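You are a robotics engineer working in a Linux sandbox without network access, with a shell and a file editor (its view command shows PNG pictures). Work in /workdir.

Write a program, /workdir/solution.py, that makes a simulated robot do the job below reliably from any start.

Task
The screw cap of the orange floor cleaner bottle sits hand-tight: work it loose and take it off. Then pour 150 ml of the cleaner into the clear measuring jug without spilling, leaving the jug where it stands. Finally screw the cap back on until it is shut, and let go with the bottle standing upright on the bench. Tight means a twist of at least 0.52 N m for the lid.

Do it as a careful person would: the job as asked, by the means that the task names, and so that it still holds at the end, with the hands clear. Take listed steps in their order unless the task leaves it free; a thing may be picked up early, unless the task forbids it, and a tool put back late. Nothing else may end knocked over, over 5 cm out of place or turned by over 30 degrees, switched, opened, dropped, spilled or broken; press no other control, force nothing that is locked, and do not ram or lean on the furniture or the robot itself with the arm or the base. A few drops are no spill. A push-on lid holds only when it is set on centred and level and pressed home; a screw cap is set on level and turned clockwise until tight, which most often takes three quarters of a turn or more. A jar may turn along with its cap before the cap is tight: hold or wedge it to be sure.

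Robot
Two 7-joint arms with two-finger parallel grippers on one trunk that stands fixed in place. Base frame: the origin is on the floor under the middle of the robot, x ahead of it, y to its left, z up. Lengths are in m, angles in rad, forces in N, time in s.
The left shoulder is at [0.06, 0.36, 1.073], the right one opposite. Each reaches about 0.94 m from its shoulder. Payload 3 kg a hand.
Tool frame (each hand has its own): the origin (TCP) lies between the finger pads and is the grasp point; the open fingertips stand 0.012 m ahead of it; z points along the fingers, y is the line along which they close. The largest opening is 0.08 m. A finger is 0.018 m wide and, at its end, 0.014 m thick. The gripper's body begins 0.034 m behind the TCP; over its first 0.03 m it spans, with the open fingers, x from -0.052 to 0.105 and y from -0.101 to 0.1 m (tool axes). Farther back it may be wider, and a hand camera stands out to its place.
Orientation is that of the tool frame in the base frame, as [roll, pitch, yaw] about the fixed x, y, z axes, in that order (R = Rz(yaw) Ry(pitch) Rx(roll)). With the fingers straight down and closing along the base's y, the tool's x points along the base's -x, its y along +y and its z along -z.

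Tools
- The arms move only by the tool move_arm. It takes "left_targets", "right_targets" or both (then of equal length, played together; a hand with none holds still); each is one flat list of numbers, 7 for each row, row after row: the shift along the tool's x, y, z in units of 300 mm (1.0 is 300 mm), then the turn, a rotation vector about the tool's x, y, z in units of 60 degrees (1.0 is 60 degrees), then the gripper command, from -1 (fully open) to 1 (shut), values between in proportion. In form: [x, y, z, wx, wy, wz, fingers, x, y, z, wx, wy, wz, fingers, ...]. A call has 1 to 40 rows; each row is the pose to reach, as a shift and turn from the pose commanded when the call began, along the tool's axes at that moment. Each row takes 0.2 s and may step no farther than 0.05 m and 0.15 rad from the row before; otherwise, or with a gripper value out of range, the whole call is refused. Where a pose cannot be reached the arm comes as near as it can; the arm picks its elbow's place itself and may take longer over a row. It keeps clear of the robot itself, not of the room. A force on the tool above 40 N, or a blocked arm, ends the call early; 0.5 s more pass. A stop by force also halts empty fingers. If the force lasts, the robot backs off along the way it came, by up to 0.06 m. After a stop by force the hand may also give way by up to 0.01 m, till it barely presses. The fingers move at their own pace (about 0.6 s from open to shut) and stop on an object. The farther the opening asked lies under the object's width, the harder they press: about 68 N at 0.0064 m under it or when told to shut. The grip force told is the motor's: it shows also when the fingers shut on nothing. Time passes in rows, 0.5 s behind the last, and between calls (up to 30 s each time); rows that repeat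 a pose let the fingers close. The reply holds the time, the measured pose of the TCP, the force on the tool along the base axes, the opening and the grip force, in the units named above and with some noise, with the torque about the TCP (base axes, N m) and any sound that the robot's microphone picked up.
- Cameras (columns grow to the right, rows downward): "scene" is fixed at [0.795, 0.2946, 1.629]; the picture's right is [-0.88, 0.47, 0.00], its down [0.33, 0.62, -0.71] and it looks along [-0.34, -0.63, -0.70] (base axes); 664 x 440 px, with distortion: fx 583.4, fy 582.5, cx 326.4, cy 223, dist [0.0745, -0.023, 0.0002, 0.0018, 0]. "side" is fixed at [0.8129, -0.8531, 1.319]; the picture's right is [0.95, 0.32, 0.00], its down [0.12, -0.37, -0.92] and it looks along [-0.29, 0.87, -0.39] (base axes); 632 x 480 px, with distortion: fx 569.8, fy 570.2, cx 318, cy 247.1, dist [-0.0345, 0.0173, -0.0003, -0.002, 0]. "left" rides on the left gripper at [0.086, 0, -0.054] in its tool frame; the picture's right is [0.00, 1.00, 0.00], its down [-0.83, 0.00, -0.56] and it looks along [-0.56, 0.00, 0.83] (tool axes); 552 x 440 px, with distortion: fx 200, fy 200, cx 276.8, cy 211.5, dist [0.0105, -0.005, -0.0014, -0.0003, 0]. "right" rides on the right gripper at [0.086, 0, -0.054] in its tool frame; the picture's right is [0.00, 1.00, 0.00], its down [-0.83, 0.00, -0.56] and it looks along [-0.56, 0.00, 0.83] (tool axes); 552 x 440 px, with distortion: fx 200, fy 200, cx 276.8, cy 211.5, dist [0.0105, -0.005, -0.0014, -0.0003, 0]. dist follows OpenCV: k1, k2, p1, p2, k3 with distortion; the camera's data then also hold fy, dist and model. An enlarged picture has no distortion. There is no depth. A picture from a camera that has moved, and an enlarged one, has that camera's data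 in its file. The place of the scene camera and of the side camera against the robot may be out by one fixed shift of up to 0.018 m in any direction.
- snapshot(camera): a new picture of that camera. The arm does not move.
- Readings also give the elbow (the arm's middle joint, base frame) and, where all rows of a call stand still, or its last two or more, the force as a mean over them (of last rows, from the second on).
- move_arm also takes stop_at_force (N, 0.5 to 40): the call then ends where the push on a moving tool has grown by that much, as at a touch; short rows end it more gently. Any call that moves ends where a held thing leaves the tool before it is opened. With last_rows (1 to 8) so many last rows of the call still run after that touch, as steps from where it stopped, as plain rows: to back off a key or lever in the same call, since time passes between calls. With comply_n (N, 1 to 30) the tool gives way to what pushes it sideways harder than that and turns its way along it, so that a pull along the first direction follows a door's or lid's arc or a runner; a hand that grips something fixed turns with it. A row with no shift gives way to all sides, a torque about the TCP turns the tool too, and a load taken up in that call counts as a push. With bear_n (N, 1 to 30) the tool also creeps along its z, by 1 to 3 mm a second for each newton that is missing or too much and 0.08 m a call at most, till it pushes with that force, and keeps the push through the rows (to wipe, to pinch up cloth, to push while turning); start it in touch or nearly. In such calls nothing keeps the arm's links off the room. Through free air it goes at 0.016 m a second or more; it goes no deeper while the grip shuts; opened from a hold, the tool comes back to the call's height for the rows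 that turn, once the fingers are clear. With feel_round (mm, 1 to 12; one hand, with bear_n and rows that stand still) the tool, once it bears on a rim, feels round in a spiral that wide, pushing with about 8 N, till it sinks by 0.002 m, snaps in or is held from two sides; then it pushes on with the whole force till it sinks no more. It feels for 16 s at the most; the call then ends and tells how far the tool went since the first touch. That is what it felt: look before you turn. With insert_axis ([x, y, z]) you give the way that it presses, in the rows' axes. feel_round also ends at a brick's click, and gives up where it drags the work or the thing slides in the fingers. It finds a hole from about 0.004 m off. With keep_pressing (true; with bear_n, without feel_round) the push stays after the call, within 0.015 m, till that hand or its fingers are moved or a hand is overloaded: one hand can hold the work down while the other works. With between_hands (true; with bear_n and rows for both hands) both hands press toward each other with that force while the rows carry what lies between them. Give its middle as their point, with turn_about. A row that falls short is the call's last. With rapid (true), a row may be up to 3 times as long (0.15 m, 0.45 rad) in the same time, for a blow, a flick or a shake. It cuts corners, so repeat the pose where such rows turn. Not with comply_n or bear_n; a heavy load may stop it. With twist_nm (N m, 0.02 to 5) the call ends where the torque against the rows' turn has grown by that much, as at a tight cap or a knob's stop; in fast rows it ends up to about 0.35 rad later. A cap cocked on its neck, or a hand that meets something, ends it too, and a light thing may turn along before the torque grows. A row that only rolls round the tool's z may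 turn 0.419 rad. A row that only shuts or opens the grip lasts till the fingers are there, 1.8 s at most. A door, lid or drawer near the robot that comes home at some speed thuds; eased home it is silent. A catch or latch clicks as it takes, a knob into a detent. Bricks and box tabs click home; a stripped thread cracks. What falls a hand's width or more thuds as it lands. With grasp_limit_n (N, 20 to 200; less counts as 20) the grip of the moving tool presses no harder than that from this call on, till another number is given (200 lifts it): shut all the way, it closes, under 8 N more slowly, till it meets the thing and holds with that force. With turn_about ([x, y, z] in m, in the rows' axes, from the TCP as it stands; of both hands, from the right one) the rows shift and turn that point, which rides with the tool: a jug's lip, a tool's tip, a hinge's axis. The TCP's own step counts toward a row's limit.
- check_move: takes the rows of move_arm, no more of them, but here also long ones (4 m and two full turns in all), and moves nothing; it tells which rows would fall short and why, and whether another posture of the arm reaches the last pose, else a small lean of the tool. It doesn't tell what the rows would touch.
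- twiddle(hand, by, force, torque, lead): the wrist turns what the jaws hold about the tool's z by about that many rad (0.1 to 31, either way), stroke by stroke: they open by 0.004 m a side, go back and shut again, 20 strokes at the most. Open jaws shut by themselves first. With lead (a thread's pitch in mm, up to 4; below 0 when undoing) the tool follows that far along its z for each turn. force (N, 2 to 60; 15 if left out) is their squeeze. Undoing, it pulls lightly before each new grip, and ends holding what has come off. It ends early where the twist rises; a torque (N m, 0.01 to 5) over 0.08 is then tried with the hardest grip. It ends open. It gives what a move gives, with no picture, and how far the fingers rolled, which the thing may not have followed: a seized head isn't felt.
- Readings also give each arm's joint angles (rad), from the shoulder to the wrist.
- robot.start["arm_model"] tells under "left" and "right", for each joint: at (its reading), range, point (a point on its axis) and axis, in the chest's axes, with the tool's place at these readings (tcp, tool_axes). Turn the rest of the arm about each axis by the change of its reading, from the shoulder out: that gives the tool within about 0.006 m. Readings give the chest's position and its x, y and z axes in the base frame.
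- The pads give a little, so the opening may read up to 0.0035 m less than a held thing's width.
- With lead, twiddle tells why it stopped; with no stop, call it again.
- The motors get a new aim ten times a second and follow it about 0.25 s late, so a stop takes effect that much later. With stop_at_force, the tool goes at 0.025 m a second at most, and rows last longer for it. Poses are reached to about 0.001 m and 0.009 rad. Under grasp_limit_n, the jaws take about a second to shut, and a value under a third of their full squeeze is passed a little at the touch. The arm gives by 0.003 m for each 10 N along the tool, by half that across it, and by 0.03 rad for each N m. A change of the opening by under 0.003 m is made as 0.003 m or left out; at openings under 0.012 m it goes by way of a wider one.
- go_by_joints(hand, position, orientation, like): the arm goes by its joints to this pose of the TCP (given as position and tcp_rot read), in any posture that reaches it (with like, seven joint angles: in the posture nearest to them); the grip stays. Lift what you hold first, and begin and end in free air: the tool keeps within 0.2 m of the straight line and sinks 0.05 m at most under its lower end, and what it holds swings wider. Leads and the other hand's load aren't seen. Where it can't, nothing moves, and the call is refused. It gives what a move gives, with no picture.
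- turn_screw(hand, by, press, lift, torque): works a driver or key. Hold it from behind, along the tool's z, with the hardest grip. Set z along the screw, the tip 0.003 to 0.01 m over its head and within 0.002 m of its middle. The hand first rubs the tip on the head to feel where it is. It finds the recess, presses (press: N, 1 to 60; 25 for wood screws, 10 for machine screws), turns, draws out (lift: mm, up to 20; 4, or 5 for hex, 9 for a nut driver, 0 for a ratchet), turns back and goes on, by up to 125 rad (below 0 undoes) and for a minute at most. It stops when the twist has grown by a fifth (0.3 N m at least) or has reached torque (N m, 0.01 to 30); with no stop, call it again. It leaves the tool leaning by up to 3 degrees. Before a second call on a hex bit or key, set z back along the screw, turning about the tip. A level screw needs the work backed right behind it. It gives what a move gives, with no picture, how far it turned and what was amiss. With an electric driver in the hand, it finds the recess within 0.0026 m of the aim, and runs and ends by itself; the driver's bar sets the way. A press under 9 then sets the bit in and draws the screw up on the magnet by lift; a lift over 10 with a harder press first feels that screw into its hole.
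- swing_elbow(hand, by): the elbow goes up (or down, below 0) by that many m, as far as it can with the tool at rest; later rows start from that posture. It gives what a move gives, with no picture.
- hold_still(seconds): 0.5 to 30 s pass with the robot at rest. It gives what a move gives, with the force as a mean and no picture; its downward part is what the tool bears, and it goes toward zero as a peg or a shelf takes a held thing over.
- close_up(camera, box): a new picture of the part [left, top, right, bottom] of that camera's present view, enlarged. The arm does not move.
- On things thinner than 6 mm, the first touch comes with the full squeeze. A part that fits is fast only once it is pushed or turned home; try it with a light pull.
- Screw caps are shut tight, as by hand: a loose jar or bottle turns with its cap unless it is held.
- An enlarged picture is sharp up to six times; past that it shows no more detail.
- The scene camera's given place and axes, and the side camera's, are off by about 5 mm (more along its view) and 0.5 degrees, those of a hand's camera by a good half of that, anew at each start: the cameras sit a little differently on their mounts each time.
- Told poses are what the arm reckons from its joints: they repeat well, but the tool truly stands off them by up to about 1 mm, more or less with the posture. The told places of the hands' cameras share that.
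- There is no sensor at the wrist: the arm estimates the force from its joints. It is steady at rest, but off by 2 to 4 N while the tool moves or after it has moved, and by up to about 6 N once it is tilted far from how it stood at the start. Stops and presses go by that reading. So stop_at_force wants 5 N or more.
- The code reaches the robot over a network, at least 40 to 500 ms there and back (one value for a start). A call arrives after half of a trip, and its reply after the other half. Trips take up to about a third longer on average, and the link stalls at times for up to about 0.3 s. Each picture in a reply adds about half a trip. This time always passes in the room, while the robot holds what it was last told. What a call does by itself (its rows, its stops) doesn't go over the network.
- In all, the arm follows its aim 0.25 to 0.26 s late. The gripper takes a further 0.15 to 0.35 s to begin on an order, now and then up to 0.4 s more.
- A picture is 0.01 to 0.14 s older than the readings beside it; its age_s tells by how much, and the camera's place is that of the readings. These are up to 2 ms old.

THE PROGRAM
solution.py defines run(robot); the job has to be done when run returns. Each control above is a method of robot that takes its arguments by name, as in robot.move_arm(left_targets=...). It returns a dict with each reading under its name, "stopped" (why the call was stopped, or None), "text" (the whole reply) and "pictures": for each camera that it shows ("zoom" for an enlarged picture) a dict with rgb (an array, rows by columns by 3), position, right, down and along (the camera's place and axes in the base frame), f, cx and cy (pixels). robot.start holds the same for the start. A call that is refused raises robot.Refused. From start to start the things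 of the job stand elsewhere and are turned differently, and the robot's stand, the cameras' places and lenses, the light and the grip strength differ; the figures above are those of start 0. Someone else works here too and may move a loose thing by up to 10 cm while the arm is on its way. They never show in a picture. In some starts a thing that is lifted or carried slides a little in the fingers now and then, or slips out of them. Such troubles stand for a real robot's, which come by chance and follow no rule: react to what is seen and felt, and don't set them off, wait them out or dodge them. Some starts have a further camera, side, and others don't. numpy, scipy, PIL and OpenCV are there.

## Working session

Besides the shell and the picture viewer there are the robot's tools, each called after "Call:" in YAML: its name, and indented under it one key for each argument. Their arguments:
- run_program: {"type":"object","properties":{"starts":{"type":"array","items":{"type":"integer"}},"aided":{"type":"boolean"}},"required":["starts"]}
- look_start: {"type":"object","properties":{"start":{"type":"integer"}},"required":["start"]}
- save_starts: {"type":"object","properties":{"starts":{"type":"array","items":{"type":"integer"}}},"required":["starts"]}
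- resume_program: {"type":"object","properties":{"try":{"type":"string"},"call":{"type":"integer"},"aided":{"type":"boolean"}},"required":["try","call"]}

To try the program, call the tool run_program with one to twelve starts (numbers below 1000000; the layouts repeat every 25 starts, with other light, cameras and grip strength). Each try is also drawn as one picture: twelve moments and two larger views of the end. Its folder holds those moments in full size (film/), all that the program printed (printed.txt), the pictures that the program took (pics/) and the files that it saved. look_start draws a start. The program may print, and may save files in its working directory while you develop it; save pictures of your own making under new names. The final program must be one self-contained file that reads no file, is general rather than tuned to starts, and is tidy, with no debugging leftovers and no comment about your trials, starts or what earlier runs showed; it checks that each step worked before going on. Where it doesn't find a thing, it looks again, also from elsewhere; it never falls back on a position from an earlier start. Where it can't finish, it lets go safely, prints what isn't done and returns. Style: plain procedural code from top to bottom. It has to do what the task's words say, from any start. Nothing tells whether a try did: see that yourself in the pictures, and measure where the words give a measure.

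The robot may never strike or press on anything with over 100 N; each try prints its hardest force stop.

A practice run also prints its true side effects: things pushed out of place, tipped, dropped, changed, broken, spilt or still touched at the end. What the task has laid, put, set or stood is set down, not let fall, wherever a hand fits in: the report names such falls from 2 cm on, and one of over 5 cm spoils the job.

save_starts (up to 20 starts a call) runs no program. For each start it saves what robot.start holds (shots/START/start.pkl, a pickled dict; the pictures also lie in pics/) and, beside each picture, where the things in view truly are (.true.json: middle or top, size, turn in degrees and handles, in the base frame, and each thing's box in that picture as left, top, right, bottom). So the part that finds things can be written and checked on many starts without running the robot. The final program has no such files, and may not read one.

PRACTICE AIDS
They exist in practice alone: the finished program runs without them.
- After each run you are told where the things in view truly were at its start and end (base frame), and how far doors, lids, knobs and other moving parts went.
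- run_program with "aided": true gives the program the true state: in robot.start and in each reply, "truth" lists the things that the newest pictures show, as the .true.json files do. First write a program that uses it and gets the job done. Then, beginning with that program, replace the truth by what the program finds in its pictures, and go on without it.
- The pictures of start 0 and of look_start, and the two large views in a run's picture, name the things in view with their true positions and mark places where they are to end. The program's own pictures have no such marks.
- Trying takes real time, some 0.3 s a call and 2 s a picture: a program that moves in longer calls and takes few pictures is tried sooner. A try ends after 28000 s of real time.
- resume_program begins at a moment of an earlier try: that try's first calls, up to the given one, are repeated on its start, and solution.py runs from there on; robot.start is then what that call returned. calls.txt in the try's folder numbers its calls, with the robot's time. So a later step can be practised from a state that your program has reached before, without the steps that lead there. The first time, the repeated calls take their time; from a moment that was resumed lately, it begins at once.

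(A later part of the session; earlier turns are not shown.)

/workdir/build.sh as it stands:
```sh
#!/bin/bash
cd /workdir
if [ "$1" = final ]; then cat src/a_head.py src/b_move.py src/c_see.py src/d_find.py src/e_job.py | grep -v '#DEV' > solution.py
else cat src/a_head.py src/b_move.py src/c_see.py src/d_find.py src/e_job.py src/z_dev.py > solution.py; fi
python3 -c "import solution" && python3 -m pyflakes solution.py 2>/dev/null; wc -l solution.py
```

View /workdir/v/a.png

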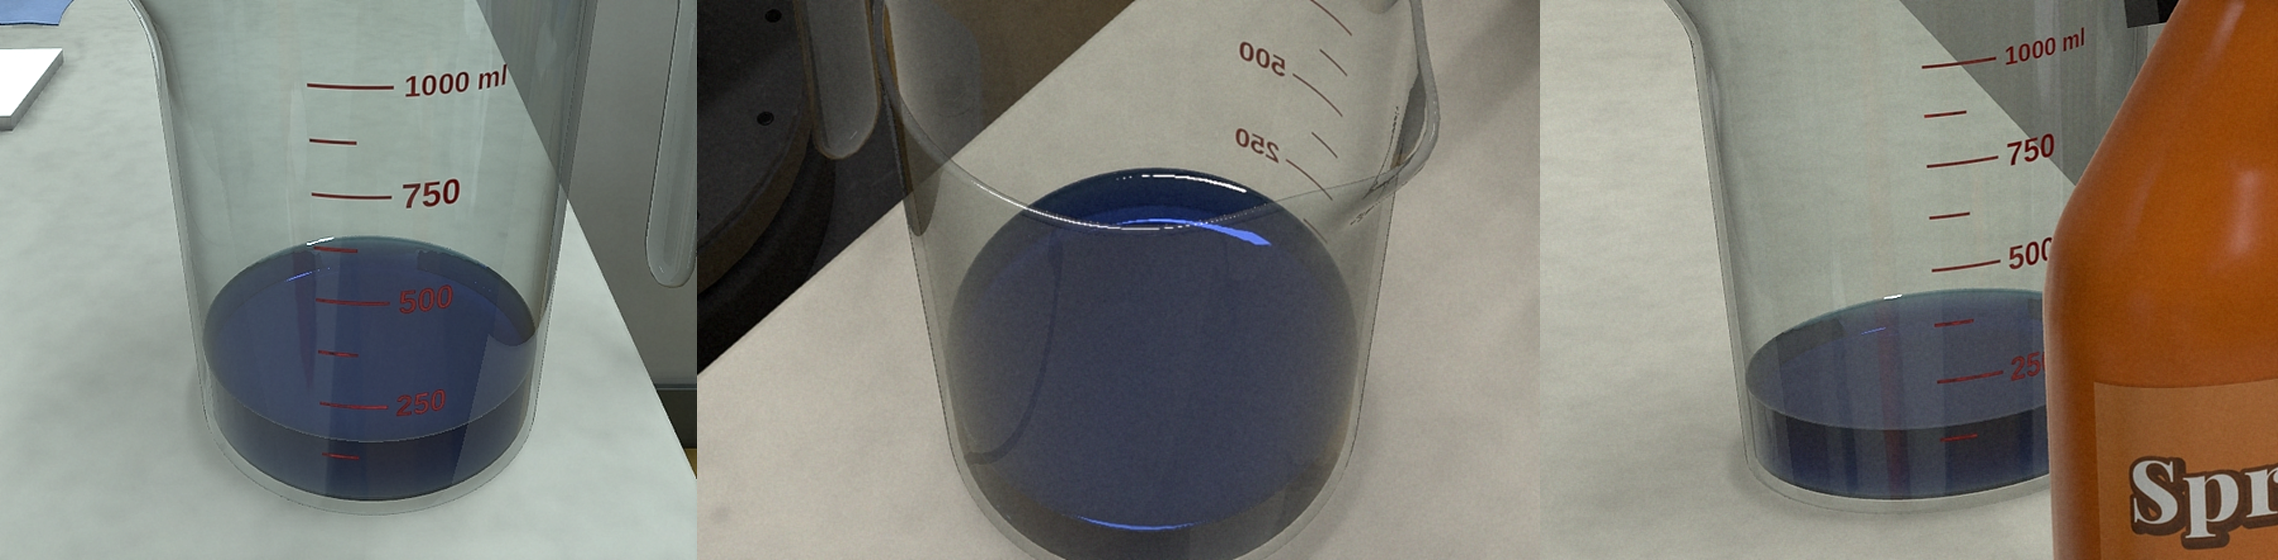

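```bash
cd /workdir; ./build.sh final; cmp solution.py final_v4.txt && cmp solution.py runs/052_start1200/solution.py && echo same
```

```text
1233 solution.py
same
```

Call:
run_program:
  starts: [53712,53713,53714,53715,53716,53717,53718,53719,53720,53721,53722,53723]

```text
start 53712: the program ran to its end; ended at 753 s after 376 calls; force stops 0; side effects: none; picture: runs/055_start53712/film.png
truly, at the start (base frame, m): floor cleaner bottle middle [0.734, 0.395, 0.884], turned -160.0 degrees; measuring jug middle [0.799, -0.185, 0.832], turned 47.0 degrees; lid middle [0.734, 0.395, 0.999], turned -160.0 degrees
truly, at the end (base frame, m): floor cleaner bottle middle [0.692, 0.1, 0.884], turned -180.0 degrees; measuring jug middle [0.799, -0.185, 0.832], turned 47.0 degrees; lid middle [0.692, 0.1, 1.0], turned 128.0 degrees; returned shampoo flip lid middle [0.915, 0.385, 0.945], turned to -0.0 degrees (shut 0.0, open 150.0); hand scanner middle [0.99, 0.14, 0.844], turned 90.0 degrees; scanner trigger middle [0.992, 0.14, 0.866], slid to -0.0 (shut 0.0, open 0.005)
truly, parts that move: returned shampoo flip lid turns from 0 (shut) to 150 (open) degrees: -0 at the start, -0 to -0 on the way, -0 at the end; print key slides from 0 (shut) to 2 (open) mm: -0 at the start, -0 to -0 on the way, -0 at the end; printer power key slides from 0 (shut) to 2 (open) mm: -0 at the start, -0 to -0 on the way, -0 at the end; scanner trigger slides from 0 (shut) to 5 (open) mm: -0 at the start, -0 to -0 on the way, -0 at the end; printer lid turns from 0 (shut) to 105 (open) degrees: -0 at the start, -0 to -0 on the way, -0 at the end; blue shampoo flip lid turns from 0 (shut) to 150 (open) degrees: -0 at the start, -0 to -0 on the way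, -0 at the end; pink shampoo flip lid turns from 0 (shut) to 150 (open) degrees: -0 at the start, -0 to -0 on the way, -0 at the end; pink shampoo flip lid turns from 0 (shut) to 150 (open) degrees: -0 at the start, -0 to -0 on the way, -0 at the end
The jug holds 152 ml.
Done.

start 53713: the program ran to its end; ended at 445 s after 300 calls; force stops 0; side effects: none; picture: runs/055_start53713/film.png
truly, at the start (base frame, m): floor cleaner bottle middle [0.773, 0.098, 0.884], turned -167.0 degrees; measuring jug middle [0.701, -0.175, 0.832], turned 28.0 degrees; lid middle [0.773, 0.098, 0.999], turned -167.0 degrees; returned shampoo flip lid middle [0.865, 0.385, 0.945], turned to -0.0 degrees (shut 0.0, open 150.0)
truly, at the end (base frame, m): floor cleaner bottle middle [0.641, 0.113, 0.884], turned -179.0 degrees; measuring jug middle [0.701, -0.175, 0.832], turned 28.0 degrees; lid middle [0.641, 0.113, 1.0], turned 92.0 degrees; returned shampoo flip lid middle [0.865, 0.385, 0.945], turned to -0.0 degrees (shut 0.0, open 150.0); hand scanner middle [0.94, 0.14, 0.844], turned 90.0 degrees; scanner trigger middle [0.942, 0.14, 0.866], slid to -0.0 (shut 0.0, open 0.005)
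truly, parts that move: returned shampoo flip lid turns from 0 (shut) to 150 (open) degrees: -0 at the start, -0 to -0 on the way, -0 at the end; blue shampoo flip lid turns from 0 (shut) to 150 (open) degrees: -0 at the start, -0 to -0 on the way, -0 at the end; scanner trigger slides from 0 (shut) to 5 (open) mm: -0 at the start, -0 to -0 on the way, -0 at the end; check scale tare button slides from 0 (shut) to 2 (open) mm: -0 at the start, -0 to -0 on the way, -0 at the end; pink shampoo flip lid turns from 0 (shut) to 150 (open) degrees: -0 at the start, -0 to -0 on the way, -0 at the end; printer lid turns from 0 (shut) to 105 (open) degrees: -0 at the start, -0 to -0 on the way, -0 at the end; print key slides from 0 (shut) to 2 (open) mm: -0 at the start, -0 to -0 on the way, -0 at the end
The jug holds 147 ml.
Done.

start 53714: the program ran to its end; ended at 524 s after 293 calls; force stops 0; side effects: none; picture: runs/055_start53714/film.png
truly, at the start (base frame, m): floor cleaner bottle middle [0.641, 0.075, 0.884], turned -103.0 degrees; measuring jug middle [0.763, -0.332, 0.832], turned -69.0 degrees; lid middle [0.641, 0.075, 0.999], turned -103.0 degrees; returned shampoo flip lid middle [0.915, 0.385, 0.945], turned to -0.0 degrees (shut 0.0, open 150.0)
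truly, at the end (base frame, m): floor cleaner bottle middle [0.689, 0.101, 0.884], turned -180.0 degrees; measuring jug middle [0.763, -0.332, 0.832], turned -69.0 degrees; lid middle [0.689, 0.101, 1.0], turned 92.0 degrees; returned shampoo flip lid middle [0.915, 0.385, 0.945], turned to -0.0 degrees (shut 0.0, open 150.0); hand scanner middle [0.99, 0.14, 0.844], turned 90.0 degrees; scanner trigger middle [0.992, 0.14, 0.866], slid to -0.0 (shut 0.0, open 0.005)
truly, parts that move: returned shampoo flip lid turns from 0 (shut) to 150 (open) degrees: -0 at the start, -0 to -0 on the way, -0 at the end; scanner trigger slides from 0 (shut) to 5 (open) mm: -0 at the start, -0 to -0 on the way, -0 at the end; printer lid turns from 0 (shut) to 105 (open) degrees: -0 at the start, -0 to -0 on the way, -0 at the end; blue shampoo flip lid turns from 0 (shut) to 150 (open) degrees: -0 at the start, -0 to -0 on the way, -0 at the end; print key slides from 0 (shut) to 2 (open) mm: -0 at the start, -0 to -0 on the way, -0 at the end
The jug holds 149 ml.
Done.

start 53715: the program ran to its end; ended at 567 s after 301 calls; force stops 0; side effects: none; picture: runs/055_start53715/film.png
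truly, at the start (base frame, m): floor cleaner bottle middle [0.675, 0.082, 0.884], turned -74.0 degrees; measuring jug middle [0.706, -0.097, 0.832], turned -110.0 degrees; lid middle [0.675, 0.082, 0.999], turned -74.0 degrees
truly, at the end (base frame, m): floor cleaner bottle middle [0.692, 0.218, 0.884], turned 1.0 degrees; measuring jug middle [0.706, -0.097, 0.832], turned -110.0 degrees; lid middle [0.692, 0.218, 1.0], turned 55.0 degrees; returned shampoo flip lid middle [0.915, 0.435, 0.945], turned to -0.0 degrees (shut 0.0, open 150.0); returned shampoo bottle middle [0.915, 0.435, 0.85], turned -90.0 degrees; hand scanner middle [0.99, 0.19, 0.844], turned 90.0 degrees
truly, parts that move: returned shampoo flip lid turns from 0 (shut) to 150 (open) degrees: -0 at the start, -0 to -0 on the way, -0 at the end; print key slides from 0 (shut) to 2 (open) mm: -0 at the start, -0 to -0 on the way, -0 at the end; printer power key slides from 0 (shut) to 2 (open) mm: -0 at the start, -0 to -0 on the way, -0 at the end; printer lid turns from 0 (shut) to 105 (open) degrees: -0 at the start, -0 to -0 on the way, -0 at the end; scanner trigger slides from 0 (shut) to 5 (open) mm: -0 at the start, -0 to -0 on the way, -0 at the end; blue shampoo flip lid turns from 0 (shut) to 150 (open) degrees: -0 at the start, -0 to -0 on the way, -0 at the end
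The jug holds 150 ml.
Done.

start 53716: the program ran to its end; ended at 478 s after 312 calls; force stops 0; side effects: none; picture: runs/055_start53716/film.png
truly, at the start (base frame, m): floor cleaner bottle middle [0.775, 0.03, 0.884], turned 159.0 degrees; measuring jug middle [0.836, -0.171, 0.832], turned 87.0 degrees; lid middle [0.775, 0.03, 0.999], turned 159.0 degrees
truly, at the end (base frame, m): floor cleaner bottle middle [0.695, 0.119, 0.884], turned -178.0 degrees; measuring jug middle [0.836, -0.171, 0.832], turned 87.0 degrees; lid middle [0.695, 0.119, 1.0], turned 93.0 degrees; hand scanner middle [0.99, 0.19, 0.844], turned 90.0 degrees
truly, parts that move: returned shampoo flip lid turns from 0 (shut) to 150 (open) degrees: -0 at the start, -0 to -0 on the way, -0 at the end; blue shampoo flip lid turns from 0 (shut) to 150 (open) degrees: -0 at the start, -0 to -0 on the way, -0 at the end; pink shampoo flip lid turns from 0 (shut) to 150 (open) degrees: -0 at the start, -0 to -0 on the way, -0 at the end; check scale tare button slides from 0 (shut) to 2 (open) mm: -0 at the start, -0 to -0 on the way, -0 at the end; printer lid turns from 0 (shut) to 105 (open) degrees: -0 at the start, -0 to -0 on the way, -0 at the end; print key slides from 0 (shut) to 2 (open) mm: -0 at the start, -0 to -0 on the way, -0 at the end
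The jug holds 148 ml.
Done.

start 53717: the program ran to its end; ended at 514 s after 370 calls; force stops 0; side effects: none; picture: runs/055_start53717/film.png
truly, at the start (base frame, m): floor cleaner bottle middle [0.788, 0.337, 0.884], turned -18.0 degrees; measuring jug middle [0.739, 0.068, 0.832], turned 115.0 degrees; lid middle [0.788, 0.337, 0.999], turned -18.0 degrees
truly, at the end (base frame, m): floor cleaner bottle middle [0.696, 0.23, 0.884], turned 0.0 degrees; measuring jug middle [0.739, 0.068, 0.832], turned 115.0 degrees; lid middle [0.696, 0.23, 1.0], turned -92.0 degrees; returned shampoo flip lid middle [0.915, 0.435, 0.945], turned to -0.0 degrees (shut 0.0, open 150.0); returned shampoo bottle middle [0.915, 0.435, 0.85], turned -90.0 degrees; hand scanner middle [0.99, 0.19, 0.844], turned 90.0 degrees
truly, parts that move: returned shampoo flip lid turns from 0 (shut) to 150 (open) degrees: -0 at the start, -0 to -0 on the way, -0 at the end; print key slides from 0 (shut) to 2 (open) mm: -0 at the start, -0 to -0 on the way, -0 at the end; printer power key slides from 0 (shut) to 2 (open) mm: -0 at the start, -0 to -0 on the way, -0 at the end; printer lid turns from 0 (shut) to 105 (open) degrees: -0 at the start, -0 to -0 on the way, -0 at the end; scanner trigger slides from 0 (shut) to 5 (open) mm: -0 at the start, -0 to -0 on the way, -0 at the end; blue shampoo flip lid turns from 0 (shut) to 150 (open) degrees: -0 at the start, -0 to -0 on the way, -0 at the end
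The jug holds 150 ml.
Done.

start 53718: the program ran to its end; ended at 519 s after 306 calls; force stops 0; side effects: none; picture: runs/055_start53718/film.png
truly, at the start (base frame, m): floor cleaner bottle middle [0.878, 0.302, 0.884], turned 150.0 degrees; measuring jug middle [0.797, -0.091, 0.832], turned -73.0 degrees
truly, at the end (base frame, m): floor cleaner bottle middle [0.731, 0.223, 0.884], turned 179.0 degrees; measuring jug middle [0.797, -0.091, 0.832], turned -73.0 degrees; lid middle [0.731, 0.223, 1.0], turned 80.0 degrees; returned shampoo flip lid middle [0.965, 0.435, 0.945], turned to -0.0 degrees (shut 0.0, open 150.0); returned shampoo bottle middle [0.965, 0.435, 0.85], turned -90.0 degrees; hand scanner middle [1.04, 0.19, 0.844], turned 90.0 degrees; scanner trigger middle [1.042, 0.19, 0.866], slid to -0.0 (shut 0.0, open 0.005)
truly, parts that move: returned shampoo flip lid turns from 0 (shut) to 150 (open) degrees: -0 at the start, -0 to -0 on the way, -0 at the end; scanner trigger slides from 0 (shut) to 5 (open) mm: -0 at the start, -0 to -0 on the way, -0 at the end; print key slides from 0 (shut) to 2 (open) mm: -0 at the start, -0 to -0 on the way, -0 at the end; printer power key slides from 0 (shut) to 2 (open) mm: -0 at the start, -0 to -0 on the way, -0 at the end; printer lid turns from 0 (shut) to 105 (open) degrees: -0 at the start, -0 to -0 on the way, -0 at the end; blue shampoo flip lid turns from 0 (shut) to 150 (open) degrees: -0 at the start, -0 to -0 on the way, -0 at the end
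The jug holds 147 ml.
Done.

start 53719: the program ran to its end; ended at 532 s after 336 calls; force stops 0; side effects: none; picture: runs/055_start53719/film.png
truly, at the start (base frame, m): floor cleaner bottle middle [0.746, -0.099, 0.884], turned -55.0 degrees; measuring jug middle [0.694, -0.323, 0.832], turned -133.0 degrees; lid middle [0.746, -0.099, 0.999], turned -55.0 degrees
truly, at the end (base frame, m): floor cleaner bottle middle [0.643, 0.101, 0.884], turned 0.0 degrees; measuring jug middle [0.694, -0.323, 0.832], turned -133.0 degrees; lid middle [0.643, 0.101, 1.0], turned -88.0 degrees; returned shampoo flip lid middle [0.865, 0.385, 0.945], turned to -0.0 degrees (shut 0.0, open 150.0); hand scanner middle [0.94, 0.14, 0.844], turned 90.0 degrees
truly, parts that move: returned shampoo flip lid turns from 0 (shut) to 150 (open) degrees: -0 at the start, -0 to -0 on the way, -0 at the end; blue shampoo flip lid turns from 0 (shut) to 150 (open) degrees: -0 at the start, -0 to -0 on the way, -0 at the end; pink shampoo flip lid turns from 0 (shut) to 150 (open) degrees: -0 at the start, -0 to -0 on the way, -0 at the end; pink shampoo flip lid turns from 0 (shut) to 150 (open) degrees: -0 at the start, -0 to -0 on the way, -0 at the end; pink shampoo flip lid turns from 0 (shut) to 150 (open) degrees: -0 at the start, -0 to -0 on the way, -0 at the end; yellow shampoo flip lid turns from 0 (shut) to 150 (open) degrees: -0 at the start, -0 to -0 on the way, -0 at the end; black shampoo flip lid turns from 0 (shut) to 150 (open) degrees: 0 at the start, 0 to 0 on the way, 0 at the end; check scale tare button slides from 0 (shut) to 2 (open) mm: -0 at the start, -0 to -0 on the way, -0 at the end
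The jug holds 148 ml.
Done.

start 53720: the program ran to its end; ended at 464 s after 307 calls; force stops 0; side effects: none; picture: runs/055_start53720/film.png
truly, at the start (base frame, m): floor cleaner bottle middle [0.785, 0.308, 0.884], turned 47.0 degrees; measuring jug middle [0.761, -0.024, 0.832], turned -158.0 degrees; lid middle [0.785, 0.308, 0.999], turned 47.0 degrees
truly, at the end (base frame, m): floor cleaner bottle middle [0.693, 0.23, 0.884], turned -1.0 degrees; measuring jug middle [0.761, -0.024, 0.832], turned -158.0 degrees; lid middle [0.693, 0.23, 1.0], turned -88.0 degrees; returned shampoo flip lid middle [0.915, 0.435, 0.945], turned to -0.0 degrees (shut 0.0, open 150.0); returned shampoo bottle middle [0.915, 0.435, 0.85], turned -90.0 degrees; hand scanner middle [0.99, 0.19, 0.844], turned 90.0 degrees; scanner trigger middle [0.992, 0.19, 0.866], slid to -0.0 (shut 0.0, open 0.005)
truly, parts that move: returned shampoo flip lid turns from 0 (shut) to 150 (open) degrees: -0 at the start, -0 to -0 on the way, -0 at the end; scanner trigger slides from 0 (shut) to 5 (open) mm: -0 at the start, -0 to -0 on the way, -0 at the end; print key slides from 0 (shut) to 2 (open) mm: -0 at the start, -0 to -0 on the way, -0 at the end; printer power key slides from 0 (shut) to 2 (open) mm: -0 at the start, -0 to -0 on the way, -0 at the end; printer lid turns from 0 (shut) to 105 (open) degrees: -0 at the start, -0 to -0 on the way, -0 at the end; blue shampoo flip lid turns from 0 (shut) to 150 (open) degrees: -0 at the start, -0 to -0 on the way, -0 at the end
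The jug holds 151 ml.
Done.

start 53721: the program ran to its end; ended at 496 s after 311 calls; force stops 0; side effects: none; picture: runs/055_start53721/film.png
truly, at the start (base frame, m): floor cleaner bottle middle [0.774, 0.116, 0.884], turned 149.0 degrees; measuring jug middle [0.693, -0.5, 0.832], turned -87.0 degrees; lid middle [0.774, 0.116, 0.999], turned 149.0 degrees
truly, at the end (base frame, m): floor cleaner bottle middle [0.686, 0.1, 0.884], turned -180.0 degrees; measuring jug middle [0.693, -0.5, 0.832], turned -87.0 degrees; lid middle [0.686, 0.1, 1.0], turned 82.0 degrees; returned shampoo flip lid middle [0.915, 0.385, 0.945], turned to -0.0 degrees (shut 0.0, open 150.0); hand scanner middle [0.99, 0.14, 0.844], turned 90.0 degrees; scanner trigger middle [0.992, 0.14, 0.866], slid to -0.0 (shut 0.0, open 0.005)
truly, parts that move: returned shampoo flip lid turns from 0 (shut) to 150 (open) degrees: -0 at the start, -0 to -0 on the way, -0 at the end; scanner trigger slides from 0 (shut) to 5 (open) mm: -0 at the start, -0 to -0 on the way, -0 at the end; check scale tare button slides from 0 (shut) to 2 (open) mm: -0 at the start, -0 to -0 on the way, -0 at the end; print key slides from 0 (shut) to 2 (open) mm: -0 at the start, -0 to -0 on the way, -0 at the end; printer lid turns from 0 (shut) to 105 (open) degrees: -0 at the start, -0 to -0 on the way, -0 at the end; blue shampoo flip lid turns from 0 (shut) to 150 (open) degrees: -0 at the start, -0 to -0 on the way, -0 at the end
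The jug holds 149 ml.
Done.

start 53722: the program ran to its end; ended at 490 s after 340 calls; force stops 0; side effects: none; picture: runs/055_start53722/film.png
truly, at the start (base frame, m): floor cleaner bottle middle [0.815, 0.435, 0.884], turned -61.0 degrees; measuring jug middle [0.804, -0.216, 0.832], turned 118.0 degrees
truly, at the end (base frame, m): floor cleaner bottle middle [0.691, 0.1, 0.884], turned 0.0 degrees; measuring jug middle [0.804, -0.216, 0.832], turned 118.0 degrees; lid middle [0.691, 0.1, 1.0], turned -83.0 degrees; returned shampoo flip lid middle [0.915, 0.335, 0.945], turned to -0.0 degrees (shut 0.0, open 150.0); hand scanner middle [0.99, 0.09, 0.844], turned 90.0 degrees; scanner trigger middle [0.992, 0.09, 0.866], slid to -0.0 (shut 0.0, open 0.005); returned shampoo bottle middle [0.915, 0.335, 0.85], turned -90.0 degrees
truly, parts that move: returned shampoo flip lid turns from 0 (shut) to 150 (open) degrees: -0 at the start, -0 to -0 on the way, -0 at the end; print key slides from 0 (shut) to 2 (open) mm: -0 at the start, -0 to -0 on the way, -0 at the end; printer power key slides from 0 (shut) to 2 (open) mm: -0 at the start, -0 to -0 on the way, -0 at the end; printer lid turns from 0 (shut) to 105 (open) degrees: -0 at the start, -0 to -0 on the way, -0 at the end; scanner trigger slides from 0 (shut) to 5 (open) mm: -0 at the start, -0 to -0 on the way, -0 at the end; blue shampoo flip lid turns from 0 (shut) to 150 (open) degrees: -0 at the start, -0 to -0 on the way, -0 at the end; pink shampoo flip lid turns from 0 (shut) to 150 (open) degrees: -0 at the start, -0 to -0 on the way, -0 at the end; check scale tare button slides from 0 (shut) to 2 (open) mm: -0 at the start, -0 to -0 on the way, -0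 at the end
The jug holds 149 ml.
Done.

start 53723: the program ran to its end; ended at 345 s after 256 calls; force stops 0; side effects: floor cleaner tipped; floor cleaner on the floor; spilled 26 ml or g; something was spilt; picture: runs/055_start53723/film.png
truly, at the start (base frame, m): floor cleaner bottle middle [0.828, 0.136, 0.884], turned 44.0 degrees; measuring jug middle [0.727, -0.283, 0.832], turned 59.0 degrees; lid middle [0.828, 0.136, 0.999], turned 44.0 degrees; returned shampoo flip lid middle [0.915, 0.385, 0.945], turned to -0.0 degrees (shut 0.0, open 150.0)
truly, at the end (base frame, m): floor cleaner bottle middle [0.345, -0.118, 0.048], turned -90.0 degrees; measuring jug middle [0.731, -0.29, 0.832], turned 58.0 degrees; returned shampoo flip lid middle [0.915, 0.385, 0.945], turned to -0.0 degrees (shut 0.0, open 150.0); lid middle [0.745, 0.287, 0.772], turned 121.0 degrees; returned shampoo bottle middle [0.915, 0.385, 0.85], turned -90.0 degrees; hand scanner middle [0.99, 0.14, 0.844], turned 90.0 degrees; print key middle [0.995, 0.459, 0.846], slid to -0.0 (shut 0.0, open 0.002); scanner trigger middle [0.992, 0.14, 0.866], slid to -0.0 (shut 0.0, open 0.005); blue shampoo flip lid middle [1.01, -0.373, 0.95], turned to -0.0 degrees (shut 0.0, open 150.0)
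truly, parts that move: returned shampoo flip lid turns from 0 (shut) to 150 (open) degrees: -0 at the start, -0 to -0 on the way, -0 at the end; scanner trigger slides from 0 (shut) to 5 (open) mm: -0 at the start, -0 to -0 on the way, -0 at the end; print key slides from 0 (shut) to 2 (open) mm: -0 at the start, -0 to -0 on the way, -0 at the end; pink shampoo flip lid turns from 0 (shut) to 150 (open) degrees: -0 at the start, -0 to -0 on the way, -0 at the end; pink shampoo flip lid turns from 0 (shut) to 150 (open) degrees: -0 at the start, -0 to -0 on the way, -0 at the end; pink shampoo flip lid turns from 0 (shut) to 150 (open) degrees: 0 at the start, 0 to 0 on the way, 0 at the end; printer lid turns from 0 (shut) to 105 (open) degrees: -0 at the start, -0 to -0 on the way, -0 at the end; blue shampoo flip lid turns from 0 (shut) to 150 (open) degrees: -0 at the start, -0 to -0 on the way, -0 at the end
The jug holds 149 ml.
Stopped: the right hand lost what it held.
Not done: screw the cap back on.
```

```bash
cd /workdir; tail -40 runs/055_start53723/calls.txt; ls runs/055_start53723/pics | tail -12; ls runs/055_start53723/pics | wc -l
```

```text
217 280.6 s move_arm
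218 281.8 s hold_still
219 281.9 s close_up
220 283.2 s hold_still
221 283.4 s close_up
222 284.4 s move_arm
223 285.5 s hold_still
224 285.7 s close_up
225 286.9 s move_arm
226 289.6 s hold_still
227 290.8 s hold_still
228 290.9 s close_up
229 294.1 s move_arm
230 296.8 s hold_still
231 297.9 s hold_still
232 298.1 s close_up
233 300.7 s move_arm
234 303.4 s hold_still
235 304.6 s hold_still
236 304.7 s close_up
237 306.9 s move_arm
238 309.6 s hold_still
239 310.7 s hold_still
240 310.9 s close_up
241 319.6 s move_arm
242 321.2 s move_arm
243 325.9 s move_arm
244 326.1 s close_up
245 327.7 s move_arm
246 328.5 s move_arm
247 331.0 s move_arm
248 331.2 s close_up
249 334.0 s move_arm
250 336.1 s move_arm
251 339.2 s move_arm
252 340.1 s move_arm
253 341.2 s move_arm
254 342.2 s move_arm
255 343.2 s move_arm
256 344.9 s move_arm
259_zoom.json
259_zoom.png
263_zoom.json
263_zoom.png
267_zoom.json
267_zoom.png
272_zoom.json
272_zoom.png
277_zoom.json
277_zoom.png
281_zoom.json
281_zoom.png
192
```

View /workdir/runs/055_start53723/film.png

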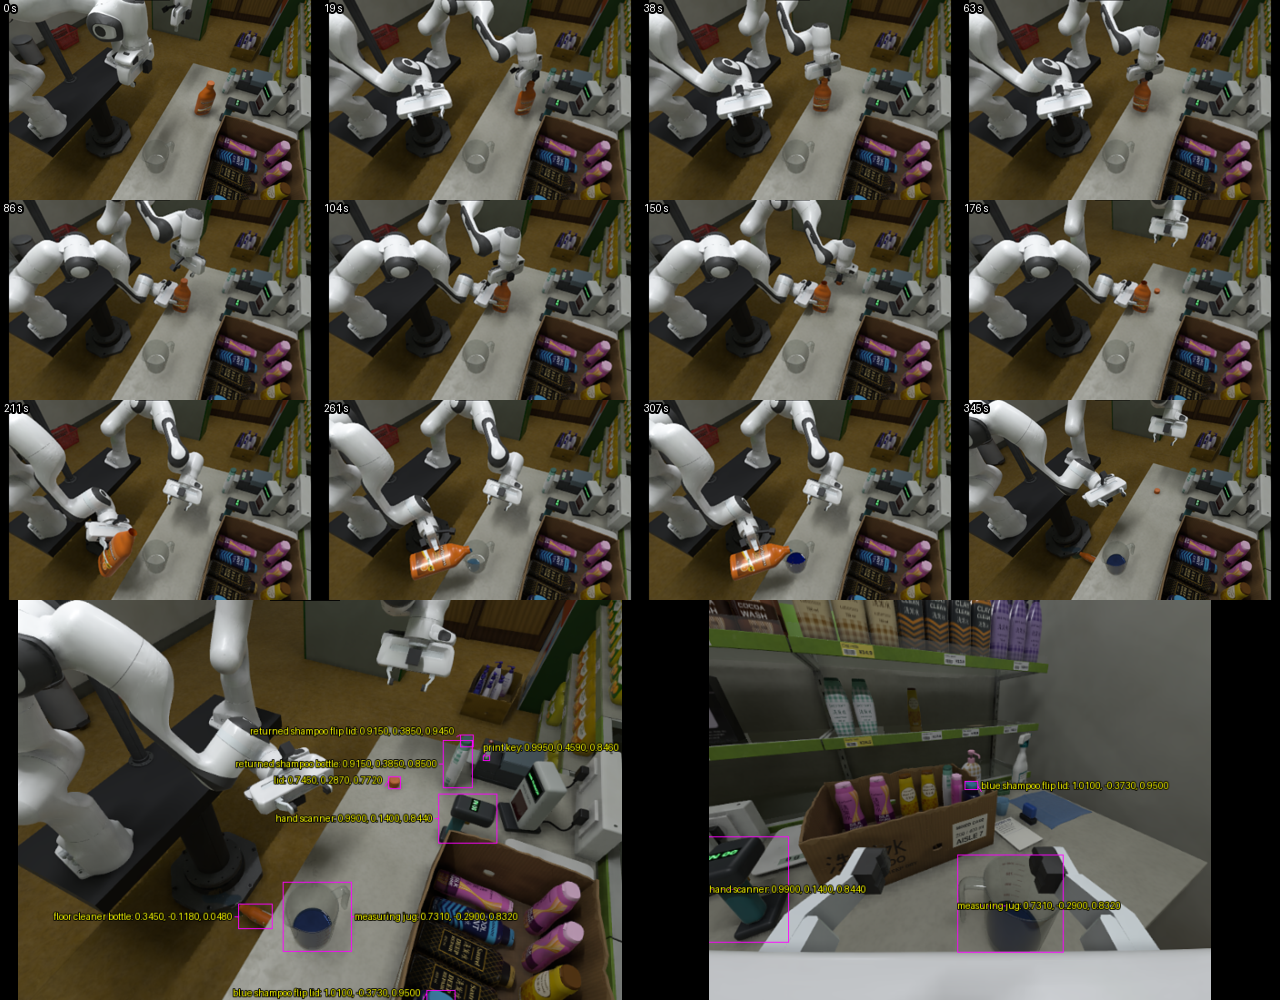

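```bash
cd /workdir && ls && ls runs | tail -15 && wc -l src/*
```

```text
__pycache__
b1.py
build.sh
c1.py
c2.py
c3.py
c4.py
c5.py
cal1.py
cal2.py
data.py
e1.py
e10.py
e11.py
e2.py
e3.py
e4.py
e5.py
e6.py
e7.py
e8.py
e9.py
ed.py
final_v4.txt
g1.py
g2.py
geo.py
jug1.py
k2.py
k3.py
kin.py
lib0.py
lint.py
liq1.py
m1.py
mk.py
mont.py
mounts.pkl
off.py
pics
runs
shots
show.sh
sm.py
sm.sh
solution.py
src
src_v1
src_v2
src_v3
src_v4
start0
t1.py
t_head.py
tab.py
v
vw.py
052_start1211
053_start1201
054_start1208
055_start53712
055_start53713
055_start53714
055_start53715
055_start53716
055_start53717
055_start53718
055_start53719
055_start53720
055_start53721
055_start53722
055_start53723
   52 src/a_head.py
  147 src/aided.py
  127 src/b_move.py
  190 src/c_see.py
  132 src/d_find.py
  764 src/e_job.py
   33 src/z_dev.py
 1445 total
```

```bash
cd /workdir && cat src/a_head* src/b_move*
```

```text
"""Unscrew the floor cleaner's cap, pour 150 ml into the measuring jug, screw the cap back on.

The left hand stands the bottle near the bench's front edge and works the cap. The right hand
holds the bottle and pours, while the left hand's camera reads the level in the jug.
Things are found by fitting their known shapes to the hand cameras' pictures.
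"""
import cv2
import numpy as np
from scipy.ndimage import map_coordinates
from scipy.spatial.transform import Rotation

DOSE_ML = 150.0
TIGHT_NM = 0.8
BENCH_Z = 0.76
UP = np.array([0.0, 0.0, 1.0])
DOWN = np.pi / 2
OPEN, AJAR, SHUT = -1.0, -0.45, 1.0
LEFT_SHOULDER = np.array([0.06, 0.36, BENCH_Z])
RIGHT_SHOULDER = np.array([0.06, -0.36, BENCH_Z])

# The things of the job. A profile's rows are height, two half widths and squareness.
BODY_PROFILE = [(0.0, 0.0445, 0.0257, 2.56), (0.006, 0.0493, 0.0306, 2.56), (0.152, 0.0493, 0.0306, 2.56),
                (0.16, 0.0486, 0.0303, 2.55), (0.168, 0.0464, 0.0295, 2.53), (0.18, 0.0399, 0.0268, 2.45),
                (0.21, 0.0226, 0.0195, 2.18), (0.217, 0.018, 0.0173, 2.05), (0.224, 0.0168, 0.0168, 2)]
NECK_PROFILE = [(0.234, 0.0168, 0.0168, 2)]
CAP_PROFILE = [(0.0008, 0.0195, 0.0195, 2), (0.0233, 0.0187, 0.0187, 2)]
CAP_SEAT_Z, CAP_H = 0.228, 0.024    # the shut cap's lower rim over the bench, and its height
LIP = np.array([0.0, 0.017, 0.245])  # where the cleaner leaves the bottle, in the bottle's axes
JUG_H, JUG_FOOT_R, JUG_RIM_R = 0.145, 0.0485, 0.059
JUG_FLOOR_Z, JUG_FLOOR_R, JUG_TAPER = 0.003, 0.0474, 0.07

# Where the hands take hold, and what they read when they have.
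CAP_GRIP_Z = 0.0142                 # over the cap's lower rim
BODY_GRIP = np.array([-0.0165, 0.0, 0.10])  # as deep as the palm allows
CARRY_Z = 0.22                      # the open bottle's foot on its way, well over the jug
OVER_NECK_Z = 0.285                 # the left hand with the cap clear of the neck
CAP_SPOT = np.array([0.05, 0.195, 0.0])  # where the cap waits, from the bottle
OVER_CAP = (-1.5, DOWN)             # the left hand's heading and pitch there
BESIDE_NECK = np.array([0.015, 0.04, 0.0])  # where the cap's way from there comes up past the neck
CAP_WIDTHS, BODY_WIDTHS = (0.02, 0.048), (0.03, 0.066)
GENTLE_N, HARD_N = 30, 200

AIM = {}                            # hand: its pose, as (position, axes)
FINGERS = {}                        # hand: gripper value last commanded
GRIP = {}                           # hand: its pose in the frame of the bottle that it holds
CAMERA = {}                         # hand: its camera's lens, mount and colour cast


class Trouble(Exception):
    """A step that could not be done."""


# ---------------------------------------------------------------- poses and moves

def turn(vector):
    return Rotation.from_rotvec(vector).as_matrix()


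def turn_between(a, b):
    """Rotation vector from axes a to axes b, in the axes a."""
    return Rotation.from_matrix(a.T @ b).as_rotvec()


def chain(a, b):
    """The pose b, given in the frame of pose a, in the frame that a is given in."""
    return a[0] + a[1] @ b[0], a[1] @ b[1]


def inverse(pose):
    return -pose[1].T @ pose[0], pose[1].T


def ahead(heading):
    return np.array([np.cos(heading), np.sin(heading), 0.0])


def heading_of(vector):
    return float(np.arctan2(vector[1], vector[0]))


def above(place, height=0.0):
    return np.array([place[0], place[1], BENCH_Z + height])


def apart(a, b):
    """Level distance between two places."""
    return float(np.hypot(a[0] - b[0], a[1] - b[1]))


def upright(place, yaw=0.0, height=0.0):
    return above(place, height), turn(yaw * UP)


def yaw_of(pose):
    return heading_of(pose[1][:, 0])


def lean_of(pose):
    return float(np.arccos(np.clip(pose[1][2, 2], -1, 1)))


def tool_axes(heading, pitch, roll=0.0):
    """Fingers toward heading and pitch below the level; without roll the camera is beneath."""
    level = np.array([[0.0, 0.0, 1.0], [0.0, 1.0, 0.0], [-1.0, 0.0, 0.0]])
    return turn(heading * UP) @ turn([0.0, pitch, 0.0]) @ level @ turn(roll * UP)


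def read_pose(reply, hand):
    AIM[hand] = (np.array(reply[hand + "_position"]),
                 Rotation.from_euler("xyz", reply[hand + "_tcp_rot"]).as_matrix())
    log(hand, reply)  #DEV
    return reply


def play(robot, hand, poses, **options):
    """Run through the poses, one row each; ends at the first stop."""
    for first in range(0, len(poses), 40):
        origin, axes = AIM[hand]
        rows = [np.r_[axes.T @ (p - origin) / 0.3, turn_between(axes, r) / (np.pi / 3), FINGERS[hand]]
                for p, r in poses[first:first + 40]]
        reply = read_pose(robot.move_arm(**{hand + "_targets": np.concatenate(rows).tolist()}, **options), hand)
        if reply["stopped"]:
            break
    return reply


def line(start, goal, step, swing):
    """Poses from start to goal that begin and end gently."""
    spin = turn_between(start[1], goal[1])
    count = int(np.ceil(1.5 * max(np.linalg.norm(goal[0] - start[0]) / step, np.linalg.norm(spin) / swing)))
    shares = np.linspace(0.0, 1.0, max(count, 1) + 1)[1:]
    return [(start[0] + s * (goal[0] - start[0]), start[1] @ turn(s * spin))
            for s in shares ** 2 * (3 - 2 * shares)]


def move(robot, hand, position, axes=None, step=0.03, swing=0.12, **options):
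    goal = (np.array(position, float), AIM[hand][1] if axes is None else axes)
    return play(robot, hand, line(AIM[hand], goal, step, swing), **options)


def travel(robot, hand, position, axes=None, step=0.04, swing=0.13):
    """A move through free air that has to arrive."""
    axes = AIM[hand][1] if axes is None else axes
    for _ in range(4):
        reply = move(robot, hand, position, axes, step, swing)
        if "force" in (reply["stopped"] or ""):
            raise Trouble(f"the {hand} hand met something on its way")
        if "left the tool" in (reply["stopped"] or ""):
            raise Trouble(f"the {hand} hand lost what it held")
        if np.linalg.norm(AIM[hand][0] - position) < 0.004 and np.linalg.norm(turn_between(AIM[hand][1], axes)) < 0.03:
            return reply
    raise Trouble(f"the {hand} hand does not reach {np.round(position, 2)}")


def rise(robot, hand, height, **pace):
    """Straight up to that height over the bench, if the hand is lower."""
    if AIM[hand][0][2] < BENCH_Z + height - 0.003:
        travel(robot, hand, above(AIM[hand][0], height), **pace)


def feel_down(robot, hand, depth, force):
    """Lower the hand till it or its load meets something; tells whether it did."""
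    return "force" in (move(robot, hand, AIM[hand][0] - depth * UP, step=0.003, stop_at_force=force)["stopped"] or "")


def set_fingers(robot, hand, value, force=HARD_N):
    """Open or shut the hand where it is; gives the opening."""
    FINGERS[hand] = value
    return play(robot, hand, [AIM[hand]], grasp_limit_n=force)[hand + "_width"]


def holds_cap(robot, force=GENTLE_N):
    return CAP_WIDTHS[0] < set_fingers(robot, "left", SHUT, force) < CAP_WIDTHS[1]


def holds_body(robot, force=GENTLE_N):
    return BODY_WIDTHS[0] < set_fingers(robot, "right", SHUT, force) < BODY_WIDTHS[1]
```

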